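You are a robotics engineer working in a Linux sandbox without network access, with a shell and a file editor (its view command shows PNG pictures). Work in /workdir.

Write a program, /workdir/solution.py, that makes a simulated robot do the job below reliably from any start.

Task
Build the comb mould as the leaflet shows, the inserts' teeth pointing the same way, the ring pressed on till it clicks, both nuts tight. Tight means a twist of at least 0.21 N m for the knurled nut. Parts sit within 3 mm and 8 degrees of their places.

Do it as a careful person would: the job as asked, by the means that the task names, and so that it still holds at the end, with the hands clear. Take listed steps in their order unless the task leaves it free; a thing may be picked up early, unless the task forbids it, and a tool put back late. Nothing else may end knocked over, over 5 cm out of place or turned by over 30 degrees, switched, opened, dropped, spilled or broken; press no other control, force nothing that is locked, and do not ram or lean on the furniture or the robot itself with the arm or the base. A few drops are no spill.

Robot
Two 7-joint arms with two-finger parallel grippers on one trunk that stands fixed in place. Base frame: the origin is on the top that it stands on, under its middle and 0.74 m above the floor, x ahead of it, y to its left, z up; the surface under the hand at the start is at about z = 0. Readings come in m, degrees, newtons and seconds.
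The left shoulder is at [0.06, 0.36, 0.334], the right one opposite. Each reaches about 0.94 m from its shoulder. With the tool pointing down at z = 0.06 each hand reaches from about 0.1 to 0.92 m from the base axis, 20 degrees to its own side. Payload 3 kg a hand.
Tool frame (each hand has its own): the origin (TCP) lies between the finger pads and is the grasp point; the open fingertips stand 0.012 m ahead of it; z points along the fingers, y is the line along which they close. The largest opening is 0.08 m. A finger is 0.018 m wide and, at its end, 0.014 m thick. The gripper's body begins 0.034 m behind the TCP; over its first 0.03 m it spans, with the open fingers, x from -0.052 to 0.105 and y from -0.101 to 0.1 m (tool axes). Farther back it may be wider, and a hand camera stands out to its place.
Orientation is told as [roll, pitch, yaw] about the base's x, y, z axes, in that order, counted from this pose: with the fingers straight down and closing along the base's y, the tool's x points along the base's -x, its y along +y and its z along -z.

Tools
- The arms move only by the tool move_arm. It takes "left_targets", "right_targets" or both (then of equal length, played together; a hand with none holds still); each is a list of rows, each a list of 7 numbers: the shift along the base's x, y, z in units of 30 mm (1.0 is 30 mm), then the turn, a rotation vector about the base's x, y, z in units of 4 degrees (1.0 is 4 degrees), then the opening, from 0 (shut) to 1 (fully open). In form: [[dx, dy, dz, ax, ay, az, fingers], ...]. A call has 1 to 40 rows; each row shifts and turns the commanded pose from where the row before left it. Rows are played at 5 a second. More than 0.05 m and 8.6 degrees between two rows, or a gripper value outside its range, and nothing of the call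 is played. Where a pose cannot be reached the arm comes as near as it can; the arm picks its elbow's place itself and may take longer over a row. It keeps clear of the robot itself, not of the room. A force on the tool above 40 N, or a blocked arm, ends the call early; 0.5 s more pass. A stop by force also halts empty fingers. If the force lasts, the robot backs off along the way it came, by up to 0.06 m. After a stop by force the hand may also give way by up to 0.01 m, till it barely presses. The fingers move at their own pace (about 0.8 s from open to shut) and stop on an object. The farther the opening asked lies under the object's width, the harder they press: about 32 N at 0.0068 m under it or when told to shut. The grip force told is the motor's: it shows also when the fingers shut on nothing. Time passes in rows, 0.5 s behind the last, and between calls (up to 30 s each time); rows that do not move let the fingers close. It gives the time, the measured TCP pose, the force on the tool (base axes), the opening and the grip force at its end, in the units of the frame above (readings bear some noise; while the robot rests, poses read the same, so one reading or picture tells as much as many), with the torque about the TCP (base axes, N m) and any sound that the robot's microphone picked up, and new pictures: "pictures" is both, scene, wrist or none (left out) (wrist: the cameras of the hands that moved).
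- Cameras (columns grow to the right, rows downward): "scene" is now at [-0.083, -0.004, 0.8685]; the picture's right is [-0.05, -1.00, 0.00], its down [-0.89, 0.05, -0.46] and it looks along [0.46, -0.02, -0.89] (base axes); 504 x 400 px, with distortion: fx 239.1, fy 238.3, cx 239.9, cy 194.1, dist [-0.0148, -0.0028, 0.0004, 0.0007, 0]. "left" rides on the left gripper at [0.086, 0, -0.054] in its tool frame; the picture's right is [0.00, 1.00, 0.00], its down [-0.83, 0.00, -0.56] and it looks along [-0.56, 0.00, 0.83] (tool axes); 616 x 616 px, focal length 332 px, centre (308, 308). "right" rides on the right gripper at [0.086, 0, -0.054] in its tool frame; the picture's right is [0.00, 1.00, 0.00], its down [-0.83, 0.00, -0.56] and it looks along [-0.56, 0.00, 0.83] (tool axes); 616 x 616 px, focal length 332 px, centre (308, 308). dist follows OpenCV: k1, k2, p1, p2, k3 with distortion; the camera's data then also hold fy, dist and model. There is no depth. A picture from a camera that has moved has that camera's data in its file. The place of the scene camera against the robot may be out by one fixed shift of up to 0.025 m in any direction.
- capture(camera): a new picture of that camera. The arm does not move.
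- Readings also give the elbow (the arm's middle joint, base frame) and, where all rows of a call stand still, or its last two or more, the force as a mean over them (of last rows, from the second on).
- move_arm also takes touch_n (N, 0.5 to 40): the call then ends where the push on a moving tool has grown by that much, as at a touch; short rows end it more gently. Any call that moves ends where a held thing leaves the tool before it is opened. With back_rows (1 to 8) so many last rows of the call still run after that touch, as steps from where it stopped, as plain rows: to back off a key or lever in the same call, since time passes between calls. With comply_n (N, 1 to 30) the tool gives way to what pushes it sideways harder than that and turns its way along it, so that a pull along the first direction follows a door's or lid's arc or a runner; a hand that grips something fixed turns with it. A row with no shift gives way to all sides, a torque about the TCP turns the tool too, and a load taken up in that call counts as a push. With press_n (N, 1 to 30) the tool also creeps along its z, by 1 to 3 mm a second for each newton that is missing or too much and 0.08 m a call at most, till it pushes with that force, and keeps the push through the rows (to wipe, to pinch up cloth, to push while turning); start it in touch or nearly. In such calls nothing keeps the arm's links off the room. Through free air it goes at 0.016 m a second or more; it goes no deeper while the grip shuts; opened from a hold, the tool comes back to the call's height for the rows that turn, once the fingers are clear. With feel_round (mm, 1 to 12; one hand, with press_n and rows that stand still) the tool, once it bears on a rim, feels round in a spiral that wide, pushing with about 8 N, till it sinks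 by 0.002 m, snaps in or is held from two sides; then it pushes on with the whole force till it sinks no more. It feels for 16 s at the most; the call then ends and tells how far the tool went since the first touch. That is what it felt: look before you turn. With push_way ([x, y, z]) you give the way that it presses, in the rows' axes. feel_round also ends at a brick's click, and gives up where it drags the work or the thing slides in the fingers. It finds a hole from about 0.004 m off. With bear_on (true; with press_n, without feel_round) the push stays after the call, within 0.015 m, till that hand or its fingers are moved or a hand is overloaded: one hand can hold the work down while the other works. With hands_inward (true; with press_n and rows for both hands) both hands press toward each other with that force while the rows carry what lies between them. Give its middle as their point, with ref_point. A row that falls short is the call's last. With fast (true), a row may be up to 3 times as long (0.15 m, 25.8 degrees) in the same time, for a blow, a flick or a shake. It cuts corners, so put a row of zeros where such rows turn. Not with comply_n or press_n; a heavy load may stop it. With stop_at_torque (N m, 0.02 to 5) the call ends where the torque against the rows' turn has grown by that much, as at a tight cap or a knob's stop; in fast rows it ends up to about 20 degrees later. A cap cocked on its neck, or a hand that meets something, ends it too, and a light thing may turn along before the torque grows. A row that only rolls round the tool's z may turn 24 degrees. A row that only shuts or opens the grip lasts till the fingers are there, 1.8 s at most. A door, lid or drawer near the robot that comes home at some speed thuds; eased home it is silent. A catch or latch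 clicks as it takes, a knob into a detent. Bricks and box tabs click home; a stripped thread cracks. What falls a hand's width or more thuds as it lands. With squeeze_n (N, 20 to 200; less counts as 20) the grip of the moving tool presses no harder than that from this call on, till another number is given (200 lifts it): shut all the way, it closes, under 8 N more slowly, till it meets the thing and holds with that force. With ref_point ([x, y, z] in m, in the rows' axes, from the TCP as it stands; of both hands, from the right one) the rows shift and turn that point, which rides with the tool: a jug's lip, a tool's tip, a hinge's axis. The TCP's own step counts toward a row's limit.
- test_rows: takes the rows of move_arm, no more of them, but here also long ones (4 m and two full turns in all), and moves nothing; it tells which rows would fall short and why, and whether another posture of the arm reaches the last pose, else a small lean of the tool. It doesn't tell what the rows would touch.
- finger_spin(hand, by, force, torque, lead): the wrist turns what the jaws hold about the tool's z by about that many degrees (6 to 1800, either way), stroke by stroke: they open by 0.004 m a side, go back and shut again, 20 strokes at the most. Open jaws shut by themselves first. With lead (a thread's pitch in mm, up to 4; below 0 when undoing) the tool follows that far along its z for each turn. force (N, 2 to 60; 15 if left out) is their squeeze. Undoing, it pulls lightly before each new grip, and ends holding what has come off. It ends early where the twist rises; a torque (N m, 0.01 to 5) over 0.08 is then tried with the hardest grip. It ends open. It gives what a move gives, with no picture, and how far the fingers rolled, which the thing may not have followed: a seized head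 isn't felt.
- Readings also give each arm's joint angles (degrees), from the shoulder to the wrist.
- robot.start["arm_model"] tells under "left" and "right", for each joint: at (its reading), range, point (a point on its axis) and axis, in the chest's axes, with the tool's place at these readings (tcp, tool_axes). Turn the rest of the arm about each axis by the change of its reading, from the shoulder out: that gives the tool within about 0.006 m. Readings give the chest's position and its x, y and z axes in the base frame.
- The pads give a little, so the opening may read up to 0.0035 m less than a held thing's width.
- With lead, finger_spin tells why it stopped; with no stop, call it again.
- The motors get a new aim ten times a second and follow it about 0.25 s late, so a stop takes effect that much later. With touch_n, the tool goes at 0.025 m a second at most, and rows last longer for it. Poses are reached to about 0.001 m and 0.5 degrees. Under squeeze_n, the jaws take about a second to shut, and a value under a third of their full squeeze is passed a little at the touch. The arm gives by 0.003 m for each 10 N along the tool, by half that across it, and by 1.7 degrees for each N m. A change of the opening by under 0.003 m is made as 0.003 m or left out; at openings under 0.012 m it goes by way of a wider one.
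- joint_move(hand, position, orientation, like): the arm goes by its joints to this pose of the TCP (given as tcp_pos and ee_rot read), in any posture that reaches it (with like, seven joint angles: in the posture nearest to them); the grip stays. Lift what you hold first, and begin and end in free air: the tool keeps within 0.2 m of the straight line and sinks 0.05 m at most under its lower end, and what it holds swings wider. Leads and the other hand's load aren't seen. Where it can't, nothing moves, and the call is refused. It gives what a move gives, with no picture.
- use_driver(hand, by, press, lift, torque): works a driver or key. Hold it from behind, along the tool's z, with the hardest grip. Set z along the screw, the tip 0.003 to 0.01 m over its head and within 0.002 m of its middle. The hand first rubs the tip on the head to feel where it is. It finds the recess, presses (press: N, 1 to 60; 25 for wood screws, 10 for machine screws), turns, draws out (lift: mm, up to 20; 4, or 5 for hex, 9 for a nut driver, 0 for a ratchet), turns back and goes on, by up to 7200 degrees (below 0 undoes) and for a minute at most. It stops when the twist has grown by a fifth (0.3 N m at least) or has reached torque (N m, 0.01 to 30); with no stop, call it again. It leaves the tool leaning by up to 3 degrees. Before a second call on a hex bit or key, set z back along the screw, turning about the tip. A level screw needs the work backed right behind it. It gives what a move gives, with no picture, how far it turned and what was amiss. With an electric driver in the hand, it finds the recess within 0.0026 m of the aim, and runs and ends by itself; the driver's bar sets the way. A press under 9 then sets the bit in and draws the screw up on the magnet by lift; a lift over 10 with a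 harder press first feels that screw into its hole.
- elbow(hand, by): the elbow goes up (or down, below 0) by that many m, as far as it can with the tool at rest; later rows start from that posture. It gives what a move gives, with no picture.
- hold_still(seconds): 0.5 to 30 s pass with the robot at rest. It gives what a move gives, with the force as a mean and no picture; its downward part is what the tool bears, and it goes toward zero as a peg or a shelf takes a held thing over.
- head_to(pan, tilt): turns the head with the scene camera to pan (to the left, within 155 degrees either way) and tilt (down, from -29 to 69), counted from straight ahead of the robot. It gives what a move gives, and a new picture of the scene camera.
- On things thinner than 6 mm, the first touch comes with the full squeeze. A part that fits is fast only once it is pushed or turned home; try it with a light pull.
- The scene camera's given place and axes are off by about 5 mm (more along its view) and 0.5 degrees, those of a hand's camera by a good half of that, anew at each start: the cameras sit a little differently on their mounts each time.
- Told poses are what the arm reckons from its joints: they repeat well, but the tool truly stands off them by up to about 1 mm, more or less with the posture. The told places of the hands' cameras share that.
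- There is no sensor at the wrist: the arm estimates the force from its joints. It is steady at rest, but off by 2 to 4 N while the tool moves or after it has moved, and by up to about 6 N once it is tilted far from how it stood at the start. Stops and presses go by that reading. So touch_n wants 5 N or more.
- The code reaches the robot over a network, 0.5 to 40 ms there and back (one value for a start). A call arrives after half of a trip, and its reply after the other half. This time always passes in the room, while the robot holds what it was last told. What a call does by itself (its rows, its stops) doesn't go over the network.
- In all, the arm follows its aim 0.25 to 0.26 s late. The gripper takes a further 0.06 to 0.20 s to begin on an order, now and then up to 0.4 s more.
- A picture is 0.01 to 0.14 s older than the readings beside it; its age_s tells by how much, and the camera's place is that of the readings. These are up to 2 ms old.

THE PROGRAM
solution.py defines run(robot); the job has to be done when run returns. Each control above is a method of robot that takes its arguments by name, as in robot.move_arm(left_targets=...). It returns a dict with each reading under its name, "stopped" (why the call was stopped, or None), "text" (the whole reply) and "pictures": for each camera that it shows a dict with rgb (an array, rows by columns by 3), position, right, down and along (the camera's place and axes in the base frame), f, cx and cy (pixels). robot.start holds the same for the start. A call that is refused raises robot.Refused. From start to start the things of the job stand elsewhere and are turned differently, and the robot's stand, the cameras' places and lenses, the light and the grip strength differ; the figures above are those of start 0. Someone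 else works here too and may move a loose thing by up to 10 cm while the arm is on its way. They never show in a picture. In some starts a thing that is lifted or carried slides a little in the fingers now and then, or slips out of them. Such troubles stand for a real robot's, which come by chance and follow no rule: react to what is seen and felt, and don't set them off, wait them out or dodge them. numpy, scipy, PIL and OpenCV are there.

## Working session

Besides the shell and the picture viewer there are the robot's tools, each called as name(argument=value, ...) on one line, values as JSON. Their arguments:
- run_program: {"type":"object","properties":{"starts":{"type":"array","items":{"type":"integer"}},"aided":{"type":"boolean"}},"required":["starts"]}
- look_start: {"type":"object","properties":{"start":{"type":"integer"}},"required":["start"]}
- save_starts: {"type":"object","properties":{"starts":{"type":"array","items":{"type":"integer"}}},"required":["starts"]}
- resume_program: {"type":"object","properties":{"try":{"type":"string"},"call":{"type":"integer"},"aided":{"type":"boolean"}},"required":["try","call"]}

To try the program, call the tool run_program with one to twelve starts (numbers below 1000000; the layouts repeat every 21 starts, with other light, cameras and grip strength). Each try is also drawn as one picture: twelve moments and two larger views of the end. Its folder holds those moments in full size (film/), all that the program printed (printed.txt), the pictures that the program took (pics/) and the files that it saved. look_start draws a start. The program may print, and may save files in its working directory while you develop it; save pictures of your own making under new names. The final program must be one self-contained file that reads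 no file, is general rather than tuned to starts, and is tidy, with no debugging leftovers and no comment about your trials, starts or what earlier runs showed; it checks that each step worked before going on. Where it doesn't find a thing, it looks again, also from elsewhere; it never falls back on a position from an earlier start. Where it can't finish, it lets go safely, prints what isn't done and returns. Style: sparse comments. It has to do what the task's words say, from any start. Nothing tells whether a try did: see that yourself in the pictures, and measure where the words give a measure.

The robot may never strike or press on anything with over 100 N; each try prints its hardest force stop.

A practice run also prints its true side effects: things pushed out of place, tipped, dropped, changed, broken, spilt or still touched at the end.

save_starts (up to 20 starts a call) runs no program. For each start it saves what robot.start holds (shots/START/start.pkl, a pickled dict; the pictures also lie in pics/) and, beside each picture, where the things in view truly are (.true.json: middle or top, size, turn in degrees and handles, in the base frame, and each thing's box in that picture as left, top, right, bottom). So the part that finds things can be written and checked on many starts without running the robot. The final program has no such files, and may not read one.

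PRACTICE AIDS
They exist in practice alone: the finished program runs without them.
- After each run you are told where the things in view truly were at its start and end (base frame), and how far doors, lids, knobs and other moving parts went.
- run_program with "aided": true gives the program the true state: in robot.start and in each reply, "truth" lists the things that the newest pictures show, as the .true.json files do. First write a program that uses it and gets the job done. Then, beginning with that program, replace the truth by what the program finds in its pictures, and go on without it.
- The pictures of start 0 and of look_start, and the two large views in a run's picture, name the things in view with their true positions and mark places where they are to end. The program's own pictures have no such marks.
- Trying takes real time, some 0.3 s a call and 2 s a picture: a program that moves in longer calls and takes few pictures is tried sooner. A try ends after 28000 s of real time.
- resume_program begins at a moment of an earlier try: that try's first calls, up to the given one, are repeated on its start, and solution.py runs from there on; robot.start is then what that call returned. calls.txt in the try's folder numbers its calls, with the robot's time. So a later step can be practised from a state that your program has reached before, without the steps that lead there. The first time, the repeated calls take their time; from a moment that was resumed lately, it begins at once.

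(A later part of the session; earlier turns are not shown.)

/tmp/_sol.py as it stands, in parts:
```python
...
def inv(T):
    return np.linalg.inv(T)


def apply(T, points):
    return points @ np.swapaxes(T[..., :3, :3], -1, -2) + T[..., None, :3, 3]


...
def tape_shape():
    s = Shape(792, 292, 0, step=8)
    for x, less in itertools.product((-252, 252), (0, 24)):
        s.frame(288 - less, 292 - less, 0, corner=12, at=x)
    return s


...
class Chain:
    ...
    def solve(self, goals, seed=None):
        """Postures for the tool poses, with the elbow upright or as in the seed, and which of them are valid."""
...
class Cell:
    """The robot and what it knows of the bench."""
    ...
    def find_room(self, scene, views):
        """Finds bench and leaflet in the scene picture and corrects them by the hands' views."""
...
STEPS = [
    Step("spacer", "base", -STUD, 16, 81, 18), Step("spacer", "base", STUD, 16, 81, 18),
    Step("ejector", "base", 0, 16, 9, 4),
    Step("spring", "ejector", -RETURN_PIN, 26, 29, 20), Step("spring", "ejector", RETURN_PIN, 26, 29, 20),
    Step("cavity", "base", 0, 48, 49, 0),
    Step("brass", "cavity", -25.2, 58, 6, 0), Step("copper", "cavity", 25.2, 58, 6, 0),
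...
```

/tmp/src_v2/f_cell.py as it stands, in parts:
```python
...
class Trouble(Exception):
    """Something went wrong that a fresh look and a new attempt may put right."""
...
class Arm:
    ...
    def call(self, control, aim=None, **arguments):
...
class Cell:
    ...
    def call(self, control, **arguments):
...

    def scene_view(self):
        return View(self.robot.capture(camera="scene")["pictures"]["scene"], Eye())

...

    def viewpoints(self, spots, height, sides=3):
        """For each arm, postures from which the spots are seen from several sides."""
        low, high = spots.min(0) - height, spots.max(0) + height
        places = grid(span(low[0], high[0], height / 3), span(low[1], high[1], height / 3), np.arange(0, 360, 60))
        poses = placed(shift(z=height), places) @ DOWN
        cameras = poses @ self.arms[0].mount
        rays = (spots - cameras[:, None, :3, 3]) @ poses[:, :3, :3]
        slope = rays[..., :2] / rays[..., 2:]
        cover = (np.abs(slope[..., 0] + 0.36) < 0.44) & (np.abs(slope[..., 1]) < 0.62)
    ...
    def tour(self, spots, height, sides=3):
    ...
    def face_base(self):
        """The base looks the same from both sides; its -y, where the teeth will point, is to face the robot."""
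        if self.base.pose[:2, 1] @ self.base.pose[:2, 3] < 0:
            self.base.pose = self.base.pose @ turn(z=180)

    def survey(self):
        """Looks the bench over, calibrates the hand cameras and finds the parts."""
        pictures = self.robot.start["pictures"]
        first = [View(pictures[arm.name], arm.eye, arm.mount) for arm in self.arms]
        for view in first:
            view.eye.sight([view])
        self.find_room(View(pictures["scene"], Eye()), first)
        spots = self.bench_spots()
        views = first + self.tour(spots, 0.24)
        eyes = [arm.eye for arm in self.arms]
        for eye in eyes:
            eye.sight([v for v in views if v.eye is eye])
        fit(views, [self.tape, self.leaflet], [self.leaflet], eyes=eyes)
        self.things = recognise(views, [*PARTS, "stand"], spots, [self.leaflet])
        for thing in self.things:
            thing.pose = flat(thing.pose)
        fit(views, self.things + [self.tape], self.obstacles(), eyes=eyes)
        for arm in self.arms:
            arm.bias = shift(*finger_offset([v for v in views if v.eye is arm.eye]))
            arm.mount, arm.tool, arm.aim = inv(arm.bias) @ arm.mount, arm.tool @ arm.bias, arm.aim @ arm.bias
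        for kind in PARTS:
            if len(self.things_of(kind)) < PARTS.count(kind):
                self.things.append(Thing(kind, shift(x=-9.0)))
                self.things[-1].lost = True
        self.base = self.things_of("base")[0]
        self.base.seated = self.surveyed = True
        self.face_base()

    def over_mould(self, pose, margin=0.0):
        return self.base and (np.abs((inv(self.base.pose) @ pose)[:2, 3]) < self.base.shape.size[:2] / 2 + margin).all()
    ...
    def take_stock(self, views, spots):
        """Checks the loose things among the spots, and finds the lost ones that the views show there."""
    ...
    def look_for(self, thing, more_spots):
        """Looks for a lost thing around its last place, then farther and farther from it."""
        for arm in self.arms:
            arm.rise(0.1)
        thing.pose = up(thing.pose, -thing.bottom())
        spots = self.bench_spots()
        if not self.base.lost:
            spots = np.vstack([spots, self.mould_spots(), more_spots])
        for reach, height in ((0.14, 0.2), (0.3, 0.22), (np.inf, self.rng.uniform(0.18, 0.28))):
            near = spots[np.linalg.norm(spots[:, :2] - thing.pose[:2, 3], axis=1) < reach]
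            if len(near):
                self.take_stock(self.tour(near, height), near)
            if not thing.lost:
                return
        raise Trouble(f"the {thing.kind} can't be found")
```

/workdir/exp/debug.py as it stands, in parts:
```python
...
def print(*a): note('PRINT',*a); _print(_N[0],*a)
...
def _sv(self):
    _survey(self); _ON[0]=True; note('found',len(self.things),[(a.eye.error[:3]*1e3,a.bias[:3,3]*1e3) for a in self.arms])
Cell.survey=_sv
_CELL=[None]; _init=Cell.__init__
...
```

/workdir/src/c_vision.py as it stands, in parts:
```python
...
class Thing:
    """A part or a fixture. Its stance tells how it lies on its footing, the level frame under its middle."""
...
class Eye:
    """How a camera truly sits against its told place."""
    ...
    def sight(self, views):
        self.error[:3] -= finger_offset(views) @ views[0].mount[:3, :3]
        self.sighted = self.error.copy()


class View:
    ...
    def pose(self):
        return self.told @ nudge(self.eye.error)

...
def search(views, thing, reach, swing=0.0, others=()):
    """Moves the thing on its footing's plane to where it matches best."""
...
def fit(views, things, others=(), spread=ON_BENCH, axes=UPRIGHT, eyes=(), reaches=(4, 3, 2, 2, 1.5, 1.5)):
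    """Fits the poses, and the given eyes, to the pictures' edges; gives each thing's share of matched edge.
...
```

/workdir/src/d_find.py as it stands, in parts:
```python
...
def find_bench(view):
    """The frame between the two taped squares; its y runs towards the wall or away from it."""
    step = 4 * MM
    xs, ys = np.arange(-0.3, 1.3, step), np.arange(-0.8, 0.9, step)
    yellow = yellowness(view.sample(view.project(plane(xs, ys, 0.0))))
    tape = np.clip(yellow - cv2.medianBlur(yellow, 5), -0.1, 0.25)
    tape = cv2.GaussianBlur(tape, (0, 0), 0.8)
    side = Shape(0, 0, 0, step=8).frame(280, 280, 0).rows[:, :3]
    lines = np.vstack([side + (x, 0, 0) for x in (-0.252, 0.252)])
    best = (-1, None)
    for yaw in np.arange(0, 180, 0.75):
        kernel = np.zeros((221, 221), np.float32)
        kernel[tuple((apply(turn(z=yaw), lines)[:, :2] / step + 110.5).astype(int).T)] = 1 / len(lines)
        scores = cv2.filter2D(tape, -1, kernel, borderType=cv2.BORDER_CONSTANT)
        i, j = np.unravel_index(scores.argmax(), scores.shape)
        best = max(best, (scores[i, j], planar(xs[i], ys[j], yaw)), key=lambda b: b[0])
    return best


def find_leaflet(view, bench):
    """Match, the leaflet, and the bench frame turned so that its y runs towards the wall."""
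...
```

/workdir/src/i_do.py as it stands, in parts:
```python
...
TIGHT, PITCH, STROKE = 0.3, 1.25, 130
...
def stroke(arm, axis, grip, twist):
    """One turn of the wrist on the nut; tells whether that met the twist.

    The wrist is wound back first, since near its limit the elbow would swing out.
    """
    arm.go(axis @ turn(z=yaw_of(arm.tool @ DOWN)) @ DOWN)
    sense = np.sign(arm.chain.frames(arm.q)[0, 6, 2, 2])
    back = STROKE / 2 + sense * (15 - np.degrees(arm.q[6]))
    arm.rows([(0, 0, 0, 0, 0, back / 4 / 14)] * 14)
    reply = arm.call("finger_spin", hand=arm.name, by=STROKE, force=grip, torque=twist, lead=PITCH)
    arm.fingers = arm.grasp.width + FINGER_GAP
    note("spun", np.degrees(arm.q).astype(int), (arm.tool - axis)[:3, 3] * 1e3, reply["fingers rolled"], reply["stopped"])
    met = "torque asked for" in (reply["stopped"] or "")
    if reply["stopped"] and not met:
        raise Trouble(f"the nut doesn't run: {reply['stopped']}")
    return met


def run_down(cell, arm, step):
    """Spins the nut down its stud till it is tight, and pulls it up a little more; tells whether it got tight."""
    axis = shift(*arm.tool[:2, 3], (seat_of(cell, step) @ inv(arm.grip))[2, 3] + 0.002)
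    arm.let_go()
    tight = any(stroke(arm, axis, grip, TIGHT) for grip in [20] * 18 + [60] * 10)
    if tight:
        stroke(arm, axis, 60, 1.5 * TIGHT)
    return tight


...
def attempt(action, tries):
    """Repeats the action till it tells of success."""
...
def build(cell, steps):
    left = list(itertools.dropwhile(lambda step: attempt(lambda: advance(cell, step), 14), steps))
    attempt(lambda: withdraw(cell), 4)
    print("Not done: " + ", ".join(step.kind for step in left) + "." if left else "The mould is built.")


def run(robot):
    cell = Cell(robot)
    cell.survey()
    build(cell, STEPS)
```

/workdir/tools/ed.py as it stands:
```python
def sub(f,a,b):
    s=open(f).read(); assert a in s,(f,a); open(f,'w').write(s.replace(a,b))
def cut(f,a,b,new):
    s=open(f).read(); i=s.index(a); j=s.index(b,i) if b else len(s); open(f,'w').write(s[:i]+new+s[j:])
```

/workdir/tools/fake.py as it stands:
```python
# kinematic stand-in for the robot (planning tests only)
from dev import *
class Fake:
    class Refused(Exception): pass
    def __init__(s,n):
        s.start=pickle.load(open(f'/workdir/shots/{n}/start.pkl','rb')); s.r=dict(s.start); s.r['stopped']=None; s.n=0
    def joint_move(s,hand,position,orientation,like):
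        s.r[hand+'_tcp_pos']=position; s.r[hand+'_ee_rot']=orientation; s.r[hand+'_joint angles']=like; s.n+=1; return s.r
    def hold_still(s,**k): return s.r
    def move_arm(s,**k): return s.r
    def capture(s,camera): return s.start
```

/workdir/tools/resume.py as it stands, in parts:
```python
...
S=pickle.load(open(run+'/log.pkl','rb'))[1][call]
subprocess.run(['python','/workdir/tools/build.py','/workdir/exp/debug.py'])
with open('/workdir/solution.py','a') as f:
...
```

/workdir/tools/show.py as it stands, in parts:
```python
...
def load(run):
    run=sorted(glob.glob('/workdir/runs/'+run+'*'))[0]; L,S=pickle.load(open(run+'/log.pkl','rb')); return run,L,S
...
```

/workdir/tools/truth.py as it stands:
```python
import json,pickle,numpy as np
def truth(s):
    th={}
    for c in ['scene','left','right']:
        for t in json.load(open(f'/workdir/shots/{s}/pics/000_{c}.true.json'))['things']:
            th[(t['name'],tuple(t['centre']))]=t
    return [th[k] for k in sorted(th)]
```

```bash
cd /workdir/tools; python - <<'EOF'
from ed import *
p='/workdir/src/i_do.py'
sub(p,'"""One turn of the wrist on the nut; tells whether that met the twist.','"""One turn of the wrist on the nut; tells what stopped it, if anything.')
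cut(p,'    met = "torque asked for"','def run_down','    return reply["stopped"]\n\n\n')
sub(p,'''    tight = any(stroke(arm, axis, grip, TIGHT) for grip in [20] * 18 + [60] * 10)
''','''    stops = (stroke(arm, axis, grip, TIGHT) for grip in [20] * 18 + [60] * 10)
    tight = "torque asked for" in next(filter(None, stops), "")
''')
EOF
cat dev.py | head -60; cat t_survey.py; cat sum.py; ls ../shots ../shots/3
```

```text
import sys,glob,pickle,time,os
sys.path.insert(0,'/workdir/tools')
src=''.join(open(f).read() for f in sorted(glob.glob('/workdir/src/*.py')))
open('/tmp/_sol.py','w').write(src); sys.path.insert(0,'/tmp')
import _sol
from _sol import *
_sol.note=lambda *a:print(*a) if os.environ.get('NOTE') else None
from rect import save
from truth import truth
np.set_printoptions(precision=2,suppress=True,linewidth=170)
KIND={'mould base':'base','ejector plate':'ejector','spacer block':'spacer','return spring':'spring','cavity plate':'cavity','brass comb insert':'brass','copper comb insert':'copper','guide bush':'bush','top plate':'top','sprue bush':'sprue','locating ring':'ring','knurled nut':'nut','bush stand':'stand'}
def true_things(tr): return [Thing(KIND[t['name']],planar(*t['centre'][:2],t['yaw'],t['foot_top_z'][0])) for t in tr if t['name'] in KIND]
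MOUNT0=np.eye(4); MOUNT0[:3,:3]=Rotation.from_matrix(np.array([[0,1,0],[-.8271,0,-.562],[-.562,0,.8271]]).T).as_matrix(); MOUNT0[:3,3]=[.086,0,-.054]
def overlay(view,things,size=440,centre=None,r=None,others=None,gam=.7):
    t=centre or things[0]
    uv=view.project(apply(t.pose,t.shape.rows[:,:3])); uv=np.clip(uv,0,615); c=(uv.max(0)+uv.min(0))/2
    r=r or np.ptp(uv,axis=0).max()/2+10; s=size/2/r
    M=np.array([[-s,0,size/2+s*c[0]],[0,-s,size/2+s*c[1]]])
    im=cv2.warpAffine(view.rgb,M,(size,size),flags=cv2.INTER_CUBIC); im=(255*(im/255.)**gam).astype('u1')
    for th in things:
        p,_,_=outline(view,th,things if others is None else others)
        for q in view.project(apply(th.pose,p))@M[:,:2].T+M[:,2]: cv2.circle(im,tuple((q*16).astype(int)),14,(255,0,255),-1,cv2.LINE_AA,4)
    return im
def load_survey(f):
    start,data=pickle.load(open(f,'rb'))
    class R: pass
    R.start=start; c=Cell(R); arms={a.name:a for a in c.arms}; V=[]; T={}
    for t in start.get('truth',[]): T[(t['name'],tuple(t['centre']))]=t
    for cam,p,tr in data:
        for t in tr or []: T[(t['name'],tuple(t['centre']))]=t
        if cam=='scene': continue
        p['rgb']=cv2.imdecode(p['rgb'],1); V.append(View(p,arms[cam].eye,arms[cam].mount))
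    V0=[View(start['pictures'][a.name],a.eye,a.mount) for a in c.arms]
    for v in V0: v.eye.sight([v]+[w for w in V if w.eye is v.eye])
    c.find_room(View(start['pictures']['scene'],Eye()),V0)
    return c,V0+V,true_things(list(T.values()))
def residuals(V,things,others,reach=3):
    """per edge group: outward shift, dz (mm) from all views"""
    acc={}
    for th in things:
        rows=th.shape.rows; P=rows[:,:3]
        brk=np.r_[True,(np.linalg.norm(np.diff(P,axis=0),axis=1)>max(th.shape.step,3)*1.2e-3)|((rows[1:,3:6]*rows[:-1,3:6]).sum(1)<.8)|(np.abs(np.diff(rows[:,6:9],axis=0)).sum(1)>.8)]
        idx=np.flatnonzero(brk).tolist()+[len(P)]
        for a,b in zip(idx,idx[1:]):
            g=copy.copy(th); g.shape=copy.copy(th.shape); g.shape.rows=r=rows[a:b]; c=r[:,:3].mean(0)
            circ=r[0,3:6]@r[-1,3:6]<.9999 or np.linalg.norm(r[:,3:6].mean(0))<.5
            name=('circ d%.1f'%(2e3*np.linalg.norm(r[0,:3]-c)) if circ else 'rod r%.1f'%(1e3*r[0,9]) if r[0,9] else 'line')+' '+str(np.round(c*1e3,1)+0)
            for v in V:
                p,t,w=outline(v,g,[o for o in others if o is not th])
                if len(p)<3: continue
                uv,n=image_edges(v,th.pose,p,t); off,clear,br=find_edges(v,uv,n,reach)
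                out=np.cross(t,(0,0,1.)) if not r[0,9] else unit((p-c)*(1,1,0))
                if not circ and not r[0,9]: out=out*np.sign(out@c+1e-9)[:,None]
                J=np.column_stack([((v.project(apply(th.pose,p+d*1e-3))-uv)*n).sum(1) for d in (out,np.array([0,0,1.]))]+[br])
                acc.setdefault((th.kind,name),[]).append(np.column_stack([J,off,clear**2/(clear**2+.16)]))
    for k,a in acc.items():
        a=np.vstack(a); x=np.zeros(3)
        for i in range(6):
            w=a[:,4]/(1+((a[:,3]-a[:,:3]@x)/(1.5 if i<3 else .7))**2)**2
            x=np.linalg.solve(a[:,:3].T@(a[:,:3]*w[:,None])+np.diag([.3,.3,30]),a[:,:3].T@(w*a[:,3]))
from show import *
import _sol
ims=[]
for f in sys.argv[1:]:
    c,V,T=load_survey(f); eyes=[a.eye for a in c.arms]; spots=c.bench_spots(); t0=time.time()
    fit(V,[c.tape,c.leaflet],[c.leaflet],eyes=eyes)
    c.things=recognise(V,PARTS+['stand'],spots,[c.leaflet]); out=[]
    for g in c.things:
        tt=min([t for t in T if t.kind==g.kind],key=lambda t:gap(t.pose,g.pose),default=None)
        out.append(tt and round(gap(tt.pose,g.pose)*1e3,1))
    for g in c.things:
        if g.shape.grooves is not None: print(g.kind,[round(float(groove_match(best_views(V,g,c.obstacles()),k,p)),2) for k in ('brass','copper') for p in (g.pose,g.pose@turn(z=180))])
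    print(len(out),out,time.time()-t0)
    for t in [t for t in T if t.kind=='sprue' or t.kind=='spacer' and t.pose[0,3]<.115 and not ims]:
        t=min([g for g in c.things if gap(g.pose,t.pose)<.003]+[t],key=lambda g:g is t)
        ims+=[overlay(v,[t],300,others=c.obstacles()) for v in best_views(V,t,c.obstacles())][:4]
sheet(ims)
# sum.py RUNPREFIX: compact digest of notes
import sys,glob,re
for run in sorted(glob.glob('/workdir/runs/'+sys.argv[1]+'*')):
    try: L=open(run+'/notes.txt').read().split('\n')
    except FileNotFoundError: print(run,'no notes'); continue
    print('#####',run.split('/')[-1],L[-2].split()[:2])
    for l in L:
        if re.search(r'PRINT|SLIP|refused|stopped|SEAT False|felt|shove|SOUND.*(thud|crack)|grip \S+ \[',l): print(' ',l[:int(sys.argv[2]) if len(sys.argv)>2 else 130].replace('PRINT Trying again:','!'))
../shots:
0
1
10
11
12
13
14
15
16
17
18
19
2
20
21
22
23
3
4
5
6
7
8
9

../shots/3:
pics
start.pkl
```

save_starts(starts=[900,901,902,903,904,905,906,907,908,909,910,911,912,913,914,915,916,917,918,919])

```text
shots/900: start.pkl, pics/000_scene.true.json, pics/000_right.true.json, pics/000_left.true.json
shots/901: start.pkl, pics/000_scene.true.json, pics/000_right.true.json, pics/000_left.true.json
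shots/902: start.pkl, pics/000_scene.true.json, pics/000_right.true.json, pics/000_left.true.json
shots/903: start.pkl, pics/000_scene.true.json, pics/000_right.true.json, pics/000_left.true.json
shots/904: start.pkl, pics/000_scene.true.json, pics/000_right.true.json, pics/000_left.true.json
shots/905: start.pkl, pics/000_scene.true.json, pics/000_right.true.json, pics/000_left.true.json
shots/906: start.pkl, pics/000_scene.true.json, pics/000_right.true.json, pics/000_left.true.json
shots/907: start.pkl, pics/000_scene.true.json, pics/000_right.true.json, pics/000_left.true.json
shots/908: start.pkl, pics/000_scene.true.json, pics/000_right.true.json, pics/000_left.true.json
shots/909: start.pkl, pics/000_scene.true.json, pics/000_right.true.json, pics/000_left.true.json
shots/910: start.pkl, pics/000_scene.true.json, pics/000_right.true.json, pics/000_left.true.json
shots/911: start.pkl, pics/000_scene.true.json, pics/000_right.true.json, pics/000_left.true.json
shots/912: start.pkl, pics/000_scene.true.json, pics/000_right.true.json, pics/000_left.true.json
shots/913: start.pkl, pics/000_scene.true.json, pics/000_right.true.json, pics/000_left.true.json
shots/914: start.pkl, pics/000_scene.true.json, pics/000_right.true.json, pics/000_left.true.json
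shots/915: start.pkl, pics/000_scene.true.json, pics/000_right.true.json, pics/000_left.true.json
shots/916: start.pkl, pics/000_scene.true.json, pics/000_right.true.json, pics/000_left.true.json
shots/917: start.pkl, pics/000_scene.true.json, pics/000_right.true.json, pics/000_left.true.json
shots/918: start.pkl, pics/000_scene.true.json, pics/000_right.true.json, pics/000_left.true.json
shots/919: start.pkl, pics/000_scene.true.json, pics/000_right.true.json, pics/000_left.true.json
```

```bash
cd /workdir/tools; cat > t_room.py <<'EOF'
from dev import *
import json
for d in sorted(glob.glob('/workdir/shots/*'),key=lambda d:int(d.split('/')[-1])):
    class R: pass
    R.start=pickle.load(open(d+'/start.pkl','rb')); c=Cell(R); P=R.start['pictures']
    first=[View(P[a.name],a.eye,a.mount) for a in c.arms]
    for v in first: v.eye.sight([v])
    scene=View(P['scene'],Eye()); b,B=find_bench(scene); m,_,_=find_leaflet(scene,B)
    c.find_room(scene,first)
    tr=json.load(open(d+'/pics/000_scene.true.json')); tr=tr if isinstance(tr,list) else tr['things']
    L=[t for t in tr if t['name']=='leaflet']; S=[t for t in tr if t['name']=='bush stand']
    e=L and (c.leaflet.pose[:2,3]-L[0]['centre'][:2])*1e3
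    s=S and apply(inv(c.tape.pose),np.array([S[0]['centre']]))[0,:2]*1e3
    print(d.split('/')[-1],'%.3f %.2f'%(b,m),e,s,[np.round(a.eye.error[:3]*1e3,0) for a in c.arms],int(P['scene']['rgb'].mean()))
EOF
timeout 570 python t_room.py
```

```text
0 0.020 0.73 [-1.62 -5.17] [266.08  -0.84] [array([ 2., -2.,  3.]), array([-4.,  2.,  1.])] 90
1 0.019 0.67 [] [] [array([ 2., -4.,  3.]), array([-1., -2., -1.])] 94
2 0.020 0.72 [] [265.6    2.44] [array([-0., -0.,  9.]), array([-5.,  0., -1.])] 99
3 0.023 0.65 [] [] [array([-1.,  1.,  6.]), array([ 2., -1., -3.])] 89
4 0.028 0.68 [ 0.3  -2.52] [] [array([-3.,  1., -5.]), array([ 1., -5.,  4.])] 88
5 0.025 0.72 [] [] [array([ 1., -2.,  4.]), array([ 1., -2., -2.])] 86
6 0.012 0.66 [-2.11  3.58] [] [array([-4.,  1.,  3.]), array([ 2., -2., -0.])] 90
7 0.019 0.64 [-1.41  0.09] [] [array([ 0.,  2., -4.]), array([-1.,  1., -4.])] 97
8 0.019 0.68 [] [] [array([-1., -1., -0.]), array([2., 1., 2.])] 90
9 0.019 0.54 [] [] [array([ 3., -4., -5.]), array([ 1., -0.,  1.])] 87
10 0.018 0.68 [] [] [array([ 0., -1., -6.]), array([-2., -1.,  1.])] 99
11 0.025 0.75 [-0.45 -3.64] [] [array([ 1., -1., -3.]), array([-1.,  0., -1.])] 98
12 0.016 0.60 [-2.72 -0.25] [266.93   1.01] [array([ 1., -1.,  4.]), array([-1., -1.,  2.])] 93
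13 0.019 0.73 [] [] [array([ 1., -2.,  0.]), array([ 2.,  3., -4.])] 94
14 0.021 0.71 [-1.94 -9.2 ] [263.1    0.55] [array([-1.,  2.,  4.]), array([ 1., -0.,  1.])] 91
15 0.031 0.70 [0.32 1.41] [264.94   3.04] [array([ 3., -2.,  1.]), array([-2., -0., -4.])] 102
16 0.019 0.64 [-2.22  2.9 ] [] [array([ 2., -4., -3.]), array([-3., -1.,  4.])] 97
17 0.021 0.60 [] [] [array([1., 3., 2.]), array([-0., -2., -1.])] 92
18 0.022 0.63 [] [] [array([ 1., -4.,  5.]), array([-2., -1.,  3.])] 98
19 0.022 0.67 [ 0.3  -4.71] [] [array([-1., -2.,  2.]), array([1., 3., 2.])] 85
20 0.024 0.60 [ 0.31 -7.33] [261.89   0.11] [array([ 0., -0.,  7.]), array([ 1., -1., -0.])] 95
21 0.020 0.73 [-0.38 -3.13] [265.47   1.23] [array([ 2., -2.,  3.]), array([-0.,  2., -2.])] 86
22 0.029 0.74 [] [] [array([-3.,  0., -0.]), array([-2., -1., -1.])] 95
23 0.013 0.63 [-1.76  1.12] [269.34   0.61] [array([-1.,  1.,  2.]), array([-2., -0.,  5.])] 89
900 0.019 0.61 [] [] [array([ 3., -3., -3.]), array([-1., -2., -2.])] 100
901 0.014 0.63 [] [] [array([-1.,  2., -1.]), array([-2., -1., -3.])] 92
902 0.027 0.68 [ 0.24 -2.5 ] [] [array([ 1., -1.,  3.]), array([-1., -2., -2.])] 85
903 0.019 0.59 [ 0.29 -3.36] [262.32   2.74] [array([-1.,  0., -1.]), array([-1., -2.,  3.])] 94
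904 0.016 0.71 [] [] [array([-3., -1.,  3.]), array([-0., -0., -3.])] 94
905 0.022 0.63 [] [] [array([-4., -1., -1.]), array([ 0., -1.,  3.])] 92
906 0.017 0.75 [ 0.69 -2.74] [] [array([-1.,  0., -5.]), array([-2., -0., -0.])] 91
907 0.028 0.70 [ 0.62 -2.83] [] [array([-2., -1., -0.]), array([2., 0., 7.])] 98
908 0.018 0.54 [ 1.76 -4.3 ] [] [array([ 2., -2.,  1.]), array([-1.,  1., -0.])] 82
909 0.012 0.76 [-1.39  2.81] [] [array([-1., -2.,  2.]), array([-2., -1.,  2.])] 103
910 0.019 0.64 [-1.53 -3.37] [265.47   0.88] [array([-1., -1.,  1.]), array([ 1., -1., -3.])] 86
911 0.017 0.60 [-1.47 -5.78] [] [array([-4., -3., -0.]), array([ 1.,  0., -2.])] 87
912 0.018 0.63 [ 0.28 -4.77] [264.68   0.7 ] [array([ 3., -1., -2.]), array([-1., -0.,  0.])] 92
913 0.016 0.65 [-4.45  4.64] [] [array([ 2., -3., -1.]), array([-1., -1.,  2.])] 101
914 0.022 0.67 [-1.6 -2.4] [] [array([1., 3., 1.]), array([-3., -3.,  7.])] 107
915 0.027 0.78 [-1.94  0.08] [266.84  -0.59] [array([-3.,  1., -1.]), array([ 4., -3., -0.])] 92
916 0.019 0.70 [] [] [array([-0., -4.,  1.]), array([ 0., -2., -2.])] 92
917 0.019 0.67 [-0.31 -2.71] [262.48   0.48] [array([-1., -1., -2.]), array([-2.,  0., -3.])] 88
918 0.024 0.64 [-0.95  0.14] [267.64  -0.91] [array([3., 0., 6.]), array([-3., -1.,  5.])] 90
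919 0.013 0.61 [-2.14  0.63] [] [array([ 2., -0., -1.]), array([ 1.,  1., -0.])] 89
```

```bash
cd /workdir/tools; python - <<'EOF'
from ed import *
p='/workdir/src/f_cell.py'
cut(p,'    def scene_view(self):','    def viewpoints','''    def scene_pictures(self):
        yield self.robot.start["pictures"]["scene"]
        for pan, tilt in ((0, 55), (20, 55), (-20, 55)):
            yield self.call("head_to", pan=pan, tilt=tilt)["pictures"]["scene"]

    def find_room(self, views):
        """Finds bench and leaflet with the scene camera and corrects them by the hands' views."""
        for picture in self.scene_pictures():
            scene = View(picture, Eye())
            match, self.leaflet, bench = find_leaflet(scene, find_bench(scene))
            if match > 0.4:
                break
        else:
            raise Trouble("the bench and the leaflet can't be found")
        self.tape = Thing("tape", bench, tape_shape())
        search(views, self.tape, 0.04, 2, [self.leaflet])
        self.leaflet.pose = self.tape.pose @ inv(bench) @ self.leaflet.pose
        search(views, self.leaflet, 0.03, 3)
        fit(views, [self.tape, self.leaflet], [self.leaflet])

''')
sub(p,'self.find_room(View(pictures["scene"], Eye()), first)','self.find_room(first)')
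sub(p,'''        pictures = self.robot.start["pictures"]
        first = [View(pictures[arm.name], arm.eye, arm.mount) for arm in self.arms]
''','''        first = [View(self.robot.start["pictures"][arm.name], arm.eye, arm.mount) for arm in self.arms]
''')
sub(p,'''        self.base.seated = self.surveyed = True
        self.face_base()
''','''        self.base.seated = self.surveyed = True
        self.face_base()
        return True
''')
sub(p,'''            if len(near):
                self.take_stock(self.tour(near, height), near)
''','''            views = self.tour(near, height) if len(near) else []
            if views:
                self.take_stock(views, near)
''')
sub('/workdir/src/d_find.py','key=lambda b: b[0])\n    return best\n','key=lambda b: b[0])\n    return best[1]\n')
p='/workdir/src/i_do.py'
sub(p,'''    cell.survey()
    build(cell, STEPS)
''','''    if attempt(cell.survey, 3):
        build(cell, STEPS)
    else:
        print("Nothing is done: the bench couldn't be looked over.")
''')
sub('/workdir/exp/debug.py',"for a in self.arms])\nCell.survey","for a in self.arms]); return True\nCell.survey")
sub('dev.py',"c.find_room(View(start['pictures']['scene'],Eye()),V0)","c.find_room(V0)")
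EOF
grep -n "find_room\|find_bench" *.py ../exp/*.py; sed -i "s/c.find_room(View([a-zA-Z.]*start\['pictures'\]\['scene'\],Eye()),/c.find_room(/" t_plan.py t_why.py 2>/dev/null; cat > /tmp/t.py <<'EOF'
import sys; sys.path.insert(0,'/workdir/tools')
from dev import *
class R: pass
R.start=pickle.load(open('/workdir/shots/3/start.pkl','rb')); c=Cell(R)
first=[View(R.start['pictures'][a.name],a.eye,a.mount) for a in c.arms]
c.find_room(first)
print(c.arms[0].chain.solve(np.zeros((0,4,4))))
print(c.viewpoints(np.array([[0.9,-0.5,0]]),0.2))
print(c.viewpoints(np.array([[-0.3,0,0]]),0.2))
EOF
python /tmp/t.py 2>&1 | tail; python -c "import scipy,numpy,cv2;print(scipy.__version__,numpy.__version__,cv2.__version__)"; python build.py ../exp/debug.py
```

```text
dev.py:35:    c.find_room(V0)
t_bench.py:5:    t=time.time(); sc,b=find_bench(v); t1=time.time()-t; s2,l,b=find_leaflet(v,b); t2=time.time()-t
t_plan.py:5:    c.find_room(c.scene_view(),V); c.things=true_things(truth(s)); c.surveyed=True; c.base=c.things_of('base')[0]; c.base.seated=True; c.face_base()
t_room.py:8:    scene=View(P['scene'],Eye()); b,B=find_bench(scene); m,_,_=find_leaflet(scene,B)
t_room.py:9:    c.find_room(scene,first)
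../exp/margin.py:5:    cell.find_room(View(pictures["scene"],Eye()),first)
../exp/survey.py:12:    print('room',cell.find_room(View(robot.start['pictures']['scene'],Eye()),V))
(array([], shape=(0, 7), dtype=float64), array([], dtype=bool))
{<_sol.Arm object at 0x7f16bd6f3620>: [], <_sol.Arm object at 0x7f16a41bc050>: [array([-0.1 ,  0.6 , -0.  ,  1.55, -0.  ,  0.99, -1.15]), array([-0.1 ,  0.6 , -0.  ,  1.55, -0.  ,  0.99,  1.99])]}
{<_sol.Arm object at 0x7f16bd6f3620>: [], <_sol.Arm object at 0x7f16a41bc050>: []}
1.16.1 2.3.5 4.12.0
2013 lines
```

```bash
cd /workdir; sed -i 's/c.find_room(c.scene_view(),V)/c.find_room(V)/' tools/t_plan.py; cp -r src /tmp/src_v3
```

```text
(no output)
```

run_program(starts=[44,48,49,50,51,53])

```text
start 44: the program ran to its end; ended at 1456 s after 783 calls; force stops 0; side effects: none; picture: runs/029_start44/film.png
truly, at the start (base frame, m): mould base middle [0.446, 0.169, 0.049], turned -90.0 degrees; ejector plate middle [0.314, 0.197, 0.024], turned -41.0 degrees; spacer block middle [0.507, 0.309, 0.016], turned 66.0 degrees; return spring middle [0.372, 0.382, 0.011], turned 40.0 degrees; spacer block middle [0.239, 0.425, 0.016], turned -31.0 degrees; return spring middle [0.565, 0.211, 0.011], turned -44.0 degrees; cavity plate middle [0.494, 0.402, 0.008], turned -9.0 degrees; brass comb insert middle [0.346, 0.44, 0.007], turned -96.0 degrees; copper comb insert middle [0.256, 0.312, 0.007], turned -116.0 degrees; guide bush middle [0.484, -0.058, 0.007], turned -1.0 degrees; guide bush middle [0.407, -0.001, 0.007], turned -64.0 degrees; top plate middle [0.566, -0.132, 0.01], turned 95.0 degrees; sprue bush middle [0.437, -0.258, 0.012], turned 13.0 degrees; locating ring middle [0.485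, 0.02, 0.006], turned -104.0 degrees; knurled nut middle [0.266, -0.001, 0.008], turned 113.0 degrees; knurled nut middle [0.322, 0.07, 0.008], turned 107.0 degrees
truly, at the end (base frame, m): mould base middle [0.445, 0.169, 0.049], turned -90.0 degrees; ejector plate middle [0.446, 0.169, 0.04], turned -90.0 degrees; spacer block middle [0.445, 0.235, 0.032], turned 90.0 degrees; spacer block middle [0.445, 0.103, 0.032], turned -90.0 degrees; cavity plate middle [0.446, 0.169, 0.056], turned -90.0 degrees; brass comb insert middle [0.445, 0.194, 0.065], turned -90.0 degrees; copper comb insert middle [0.445, 0.144, 0.065], turned -90.0 degrees; top plate middle [0.446, 0.169, 0.074], turned 90.0 degrees; locating ring middle [0.446, 0.169, 0.09], turned 180.0 degrees; knurled nut middle [0.445, 0.235, 0.092], turned -79.0 degrees; knurled nut middle [0.445, 0.103, 0.092], turned 7.0 degrees
237 Trying again: the spring isn't where it was.
783 The mould is built.
done ['sta'] []
real s 1307

start 48: the program ran to its end; ended at 1265 s after 715 calls; force stops 0; side effects: none; picture: runs/029_start48/film.png
truly, at the start (base frame, m): mould base middle [0.362, 0.047, 0.049], turned 130.0 degrees; ejector plate middle [0.524, 0.31, 0.024], turned -169.0 degrees; spacer block middle [0.355, 0.373, 0.016], turned 33.0 degrees; return spring middle [0.247, -0.016, 0.011], turned 144.0 degrees; spacer block middle [0.628, 0.351, 0.016], turned -163.0 degrees; return spring middle [0.324, 0.201, 0.011], turned 87.0 degrees; cavity plate middle [0.605, 0.196, 0.008], turned 23.0 degrees; brass comb insert middle [0.245, 0.331, 0.007], turned -146.0 degrees; copper comb insert middle [0.778, 0.23, 0.007], turned -75.0 degrees; guide bush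 middle [0.502, 0.084, 0.007], turned 140.0 degrees; top plate middle [0.255, -0.141, 0.01], turned -133.0 degrees; sprue bush middle [0.201, 0.186, 0.012], turned -66.0 degrees; locating ring middle [0.253, -0.278, 0.006], turned 101.0 degrees; knurled nut middle [0.176, -0.004, 0.008], turned -92.0 degrees; knurled nut middle [0.403, -0.247, 0.008], turned -177.0 degrees; leaflet middle [0.602, -0.074, 0.133], turned -133.0 degrees
truly, at the end (base frame, m): mould base middle [0.362, 0.047, 0.049], turned 129.0 degrees; ejector plate middle [0.361, 0.047, 0.04], turned 129.0 degrees; spacer block middle [0.32, 0.098, 0.032], turned 130.0 degrees; spacer block middle [0.404, -0.004, 0.032], turned -51.0 degrees; cavity plate middle [0.361, 0.047, 0.056], turned -51.0 degrees; top plate middle [0.361, 0.047, 0.074], turned 129.0 degrees; sprue bush middle [0.361, 0.047, 0.084], turned -85.0 degrees; locating ring middle [0.361, 0.047, 0.09], turned -7.0 degrees; knurled nut middle [0.32, 0.098, 0.092], turned -109.0 degrees; knurled nut middle [0.404, -0.004, 0.092], turned 6.0 degrees
715 The mould is built.
done ['sta'] []
real s 1156

start 49: the program ran to its end; ended at 1397 s after 736 calls; force stops 0; side effects: none; picture: runs/029_start49/film.png
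truly, at the start (base frame, m): mould base middle [0.513, 0.077, 0.049], turned 154.0 degrees; ejector plate middle [0.147, -0.055, 0.024], turned -76.0 degrees; spacer block middle [0.547, -0.142, 0.016], turned 151.0 degrees; spacer block middle [0.349, 0.139, 0.016], turned -27.0 degrees; cavity plate middle [0.162, 0.115, 0.008], turned -104.0 degrees; brass comb insert middle [0.401, -0.146, 0.007], turned 166.0 degrees; copper comb insert middle [0.348, -0.067, 0.007], turned 159.0 degrees; guide bush middle [0.709, 0.032, 0.007], turned -11.0 degrees; guide bush middle [0.899, 0.226, 0.007], turned 81.0 degrees; top plate middle [0.713, -0.214, 0.01], turned 117.0 degrees; sprue bush middle [0.704, 0.128, 0.012], turned -75.0 degrees; locating ring middle [0.823, -0.032, 0.006], turned 28.0 degrees; knurled nut middle [0.897, -0.113, 0.008], turned 134.0 degrees; knurled nut middle [0.655, -0.032, 0.008], turned -86.0 degrees; leaflet middle [0.503, 0.301, 0.133], turned -2.0 degrees; bush stand middle [0.795, 0.035, 0.007], turned 0.0 degrees
truly, at the end (base frame, m): mould base middle [0.512, 0.076, 0.049], turned 153.0 degrees; ejector plate middle [0.512, 0.076, 0.04], turned -27.0 degrees; spacer block middle [0.453, 0.106, 0.032], turned 153.0 degrees; spacer block middle [0.571, 0.046, 0.032], turned 154.0 degrees; cavity plate middle [0.512, 0.076, 0.056], turned -27.0 degrees; guide bush middle [0.453, 0.106, 0.071], turned 149.0 degrees; guide bush middle [0.571, 0.047, 0.071], turned 50.0 degrees; top plate middle [0.512, 0.077, 0.074], turned 153.0 degrees; sprue bush middle [0.512, 0.077, 0.084], turned 120.0 degrees; locating ring middle [0.512, 0.077, 0.09], turned -110.0 degrees; knurled nut middle [0.571, 0.046, 0.092], turned -25.0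 degrees; knurled nut middle [0.453, 0.106, 0.092], turned 38.0 degrees
311 Trying again: the copper slipped out.
736 The mould is built.
done ['sta'] []
real s 1249

start 50: the program ran to its end; ended at 1654 s after 938 calls; force stops 0; side effects: none; picture: runs/029_start50/film.png
truly, at the start (base frame, m): mould base middle [0.541, 0.04, 0.049], turned -10.0 degrees; ejector plate middle [0.314, 0.006, 0.024], turned 153.0 degrees; spacer block middle [0.459, -0.2, 0.016], turned 25.0 degrees; spacer block middle [0.148, -0.017, 0.016], turned 69.0 degrees; cavity plate middle [0.313, 0.161, 0.008], turned 3.0 degrees; brass comb insert middle [0.598, -0.147, 0.007], turned 144.0 degrees; copper comb insert middle [0.162, -0.209, 0.007], turned 84.0 degrees; guide bush middle [0.42, -0.065, 0.007], turned 71.0 degrees; guide bush middle [0.487, 0.154, 0.007], turned -9.0 degrees; top plate middle [0.731, -0.133, 0.01], turned 130.0 degrees; sprue bush middle [0.867, -0.022, 0.012], turned 15.0 degrees; locating ring middle [0.602, -0.064, 0.006], turned 18.0 degrees; knurled nut middle [0.717, 0.249, 0.008], turned 69.0 degrees; knurled nut middle [0.616, 0.149, 0.008], turned -140.0 degrees; leaflet middle [0.432, 0.317, 0.133], turned 1.0 degrees
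truly, at the end (base frame, m): mould base middle [0.541, 0.04, 0.049], turned -10.0 degrees; ejector plate middle [0.541, 0.04, 0.04], turned -10.0 degrees; spacer block middle [0.475, 0.051, 0.032], turned 170.0 degrees; spacer block middle [0.606, 0.029, 0.032], turned 170.0 degrees; cavity plate middle [0.541, 0.04, 0.056], turned 170.0 degrees; top plate middle [0.541, 0.04, 0.074], turned -10.0 degrees; sprue bush middle [0.541, 0.04, 0.084], turned -175.0 degrees; locating ring middle [0.541, 0.04, 0.09], turned -115.0 degrees; knurled nut middle [0.606, 0.029, 0.092], turned 21.0 degrees; knurled nut middle [0.476, 0.051, 0.092], turned -67.0 degrees
105 Trying again: the spacer slipped out.
360 Trying again: the cavity slipped out.
421 Trying again: the brass slipped out.
715 Trying again: the nut slipped out.
938 The mould is built.
done ['sta'] []
real s 1469

start 51: the program ran to its end; ended at 1333 s after 769 calls; force stops 0; side effects: none; picture: runs/029_start51/film.png
truly, at the start (base frame, m): mould base middle [0.621, 0.052, 0.049], turned -83.0 degrees; ejector plate middle [0.379, 0.034, 0.024], turned 177.0 degrees; spacer block middle [0.215, 0.11, 0.016], turned -9.0 degrees; return spring middle [0.497, -0.061, 0.011], turned 109.0 degrees; spacer block middle [0.269, -0.196, 0.016], turned -47.0 degrees; cavity plate middle [0.393, 0.15, 0.008], turned 14.0 degrees; brass comb insert middle [0.325, -0.081, 0.007], turned 133.0 degrees; copper comb insert middle [0.137, 0.18, 0.007], turned -81.0 degrees; guide bush middle [0.869, -0.052, 0.007], turned -106.0 degrees; guide bush middle [0.513, -0.116, 0.007], turned -41.0 degrees; top plate middle [0.851, 0.147, 0.01], turned -170.0 degrees; sprue bush middle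 [0.788, -0.03, 0.012], turned 166.0 degrees; locating ring middle [0.84, -0.107, 0.006], turned -160.0 degrees; knurled nut middle [0.62, -0.123, 0.008], turned 110.0 degrees; knurled nut middle [0.774, -0.088, 0.008], turned -157.0 degrees; leaflet middle [0.505, 0.336, 0.133], turned 1.0 degrees
truly, at the end (base frame, m): mould base middle [0.621, 0.052, 0.049], turned -83.0 degrees; ejector plate middle [0.621, 0.051, 0.04], turned 97.0 degrees; spacer block middle [0.629, -0.014, 0.032], turned 97.0 degrees; spacer block middle [0.613, 0.117, 0.032], turned 97.0 degrees; cavity plate middle [0.62, 0.052, 0.056], turned -83.0 degrees; brass comb insert middle [0.618, 0.077, 0.065], turned -83.0 degrees; copper comb insert middle [0.624, 0.027, 0.065], turned -83.0 degrees; guide bush middle [0.629, -0.014, 0.071], turned 116.0 degrees; guide bush middle [0.613, 0.117, 0.071], turned -19.0 degrees; top plate middle [0.622, 0.052, 0.074], turned 97.0 degrees; sprue bush middle [0.622, 0.052, 0.084], turned 76.0 degrees; locating ring middle [0.622, 0.052, 0.09], turned 51.0 degrees; knurled nut middle [0.629, -0.014, 0.092], turned 112.0 degrees; knurled nut middle [0.613, 0.117, 0.092], turned 79.0 degrees
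769 The mould is built.
done ['sta'] []
real s 1197

start 53: the program ran to its end; ended at 1311 s after 730 calls; force stops 0; side effects: none; picture: runs/029_start53/film.png
truly, at the start (base frame, m): mould base middle [0.51, 0.053, 0.049], turned 5.0 degrees; ejector plate middle [0.49, -0.106, 0.024], turned -178.0 degrees; spacer block middle [0.22, -0.019, 0.016], turned 175.0 degrees; return spring middle [0.6, -0.098, 0.011], turned 39.0 degrees; spacer block middle [0.253, -0.101, 0.016], turned -17.0 degrees; cavity plate middle [0.131, 0.145, 0.008], turned 174.0 degrees; brass comb insert middle [0.29, -0.02, 0.007], turned 42.0 degrees; copper comb insert middle [0.323, 0.052, 0.007], turned 8.0 degrees; guide bush middle [0.899, 0.128, 0.007], turned -59.0 degrees; guide bush middle [0.833, 0.03, 0.007], turned -12.0 degrees; top plate middle [0.8, -0.098, 0.01], turned -148.0 degrees; sprue bush middle [0.746, 0.117, 0.012], turned 44.0 degrees; locating ring middle [0.634, 0.159, 0.006], turned -41.0 degrees; knurled nut middle [0.357, -0.12, 0.008], turned 81.0 degrees; knurled nut middle [0.499, 0.174, 0.008], turned 7.0 degrees; leaflet middle [0.437, 0.333, 0.133], turned 0.0 degrees
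truly, at the end (base frame, m): mould base middle [0.509, 0.053, 0.049], turned 5.0 degrees; ejector plate middle [0.51, 0.053, 0.04], turned -175.0 degrees; spacer block middle [0.575, 0.059, 0.032], turned -175.0 degrees; spacer block middle [0.444, 0.046, 0.032], turned 5.0 degrees; cavity plate middle [0.509, 0.053, 0.056], turned 5.0 degrees; top plate middle [0.511, 0.053, 0.074], turned -175.0 degrees; sprue bush middle [0.51, 0.053, 0.084], turned -175.0 degrees; locating ring middle [0.511, 0.053, 0.09], turned 38.0 degrees; knurled nut middle [0.444, 0.047, 0.092], turned 13.0 degrees; knurled nut middle [0.575, 0.059, 0.092], turned -154.0 degrees
730 The mould is built.
done ['sta'] []
real s 1221
```

```bash
cd /workdir; python tools/sum.py 028 140
```

```text
(no output)
```

```bash
cd /workdir; python tools/sum.py 029 130 | grep -v "finger_spin the twist"; grep -h "spun" runs/029*/notes.txt | grep -v None | cut -c1-90
```

```text
##### 029_start44 ['783', '1456s']
  102 170s felt [-0.2  0.4  0.2] : it sank and bears again, or is
  237 332s ! the spring isn't where it was.
  249 352s SEAT False (-175.3 -98.1 -26.4|0.0 0.0 89.1)
  311 434s felt [-1.3 -0.1  0.3] : it sank and bears again, or is
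  783 1456s PRINT The mould is built.
##### 029_start48 ['715', '1264s']
  86 143s felt [ 0.1  0.2 -0.4] ): it sank and bears again, or i
  121 191s felt [0.3 1.2 0.1] : it sank and bears again, or is
  340 447s felt [-1.8  0.2  1. ] : it sank and bears again, or is
  715 1264s PRINT The mould is built.
##### 029_start49 ['736', '1397s']
  81 149s felt [-0.7  0.3 -0. ] ): it sank and bears again, or i
  114 208s felt [ 0.3 -2.  -0.4] ): it sank and bears again, or i
  311 447s stopped joint_move stopped (right hand): the held thing left the tool; the commanded pose is now the measured one
  311 447s SLIP at [534.7  65.6 118.9] in base [ 25.5   0.7 118.8] 447
  311 447s ! the copper slipped out.
  736 1397s PRINT The mould is built.
##### 029_start50 ['938', '1654s']
  105 167s stopped joint_move stopped (right hand): the held thing left the tool; the commanded pose is now the measured one
  105 167s SLIP at [224.7  82.8  75.4] in base [-319.   -10.7   76. ] 167
  105 167s ! the spacer slipped out.
  116 180s SEAT False (400.5 24.3 -15.9|0.0 0.0 -89.7)
  165 250s grip 0.85 [-0.5  4.   0. ] (-0.3 -0.0 3.9|0.0 -0.1 -0.1)
  238 337s SEAT False (-0.1 0.1 -2.0|-0.3 -0.2 -0.0)
  339 454s == cavity shove
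  360 493s stopped move_arm stopped in row 4 (right hand): the held thing left the tool; the commanded pose is now the measured one
  360 493s SLIP at [313.  141.7  44.5] in base [-241.1   62.    45.1] 493
  360 493s ! the cavity slipped out.
  371 508s SEAT False (-243.1 59.4 -47.1|0.0 -0.0 14.8)
  399 556s felt [ 0.8 -0.7  0.8] ): it sank and bears again, or i
  421 582s stopped joint_move stopped (right hand): the held thing left the tool; the commanded pose is now the measured one
  421 582s SLIP at [ 592.1 -127.5   52.7] in base [  79.2 -156.6   53.2] 582
  421 582s ! the brass slipped out.
  432 597s SEAT False (103.7 -157.1 -57.8|-0.0 -0.0 168.4)
  715 951s stopped joint_move stopped (right hand): the held thing left the tool; the commanded pose is now the measured one
  715 951s SLIP at [615.8 146.8  50.5] in base [ 55.7 117.7  50.8] 951
  715 951s ! the nut slipped out.
  938 1654s PRINT The mould is built.
##### 029_start51 ['769', '1333s']
  769 1333s PRINT The mould is built.
##### 029_start53 ['730', '1311s']
  254 335s felt [-0.3  0.1  0.3] ): it sank and bears again, or i
  658 1024s felt [-0.5 -0.4  7.4] ): it sank and bears again, or i
  730 1311s PRINT The mould is built.
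675 1070s spun [ 39  46  21  87 -20  50 -26] [-0.2  0.6 -0.4] 1 the twist at the wrist ros
678 1112s spun [ 45  45  14  87 -13  49  10] [-0.3 -0.2 -0.4] 116 the twist at the wrist r
769 1412s spun [ 26  30  24 115 -20  37 -29] [-0.   0.2 -0.1] 2 the twist at the wrist ros
592 910s spun [ 23   0  22 161   0  18  22] [-0.   0.1  0.1] 50 the twist at the wrist ros
595 928s spun [ 23   0  21 161   0  17  70] [ 0.2 -0.  -0.2] 1 the twist at the wrist rose
701 1235s spun [ 30  16  15 137  -9  27  24] [-0.6  0.6 -0.8] 49 the twist at the wrist ro
704 1254s spun [ 38  16   7 137  -4  26  69] [-0.2  0.2 -0.3] 31 the twist at the wrist ro
612 1034s spun [ 26  31  24 113 -20  38 -31] [ 0.1 -0.5  0.2] 2 the twist at the wrist ros
615 1053s spun [ 28  31  22 113 -18  38 -21] [-0.1 -0.  -0.1] 21 the twist at the wrist ro
722 1367s spun [ 20  37  20 103 -17  42 -34] [ 0.3  0.1 -0.2] 1 the twist at the wrist ros
725 1386s spun [ 20  37  19 103 -17  42 -30] [0.2 0.1 0.2] 17 the twist at the wrist rose 
812 1275s spun [ 31  18   5 133  -3  28  54] [ 1.3  0.3 -0.3] 2 the twist at the wrist ros
924 1609s spun [ 23  33   8 107  -7  39  12] [-0.3 -0.9 -0.2] 57 the twist at the wrist ro
658 1012s spun [ 29  49  15  80 -14  52 -21] [-0.2 -0.8 -0.2] 17 the twist at the wrist ro
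661 1032s spun [ 26  49  18  80 -18  53 -40] [-0.2 -0.3 -0.4] 47 the twist at the wrist ro
755 1308s spun [ 16  38  16  99 -14  44 -29] [-0.5  0.4 -0.8] 2 the twist at the wrist ros
619 957s spun [ 33  15   4 138  -2  26  69] [ 0.1 -0.4 -0.4] 1 the twist at the wrist rose
622 976s spun [ 28  15  10 138  -6  26  37] [ 0.2 -0.3 -0.4] 39 the twist at the wrist ros
716 1269s spun [ 22  38  18 100 -16  44 -28] [-0.4 -1.3  0.2] 2 the twist at the wrist ros
719 1300s spun [ 34  37   5 100  -5  42  34] [-0.4  0.  -0.8] 80 the twist at the wrist ro
```

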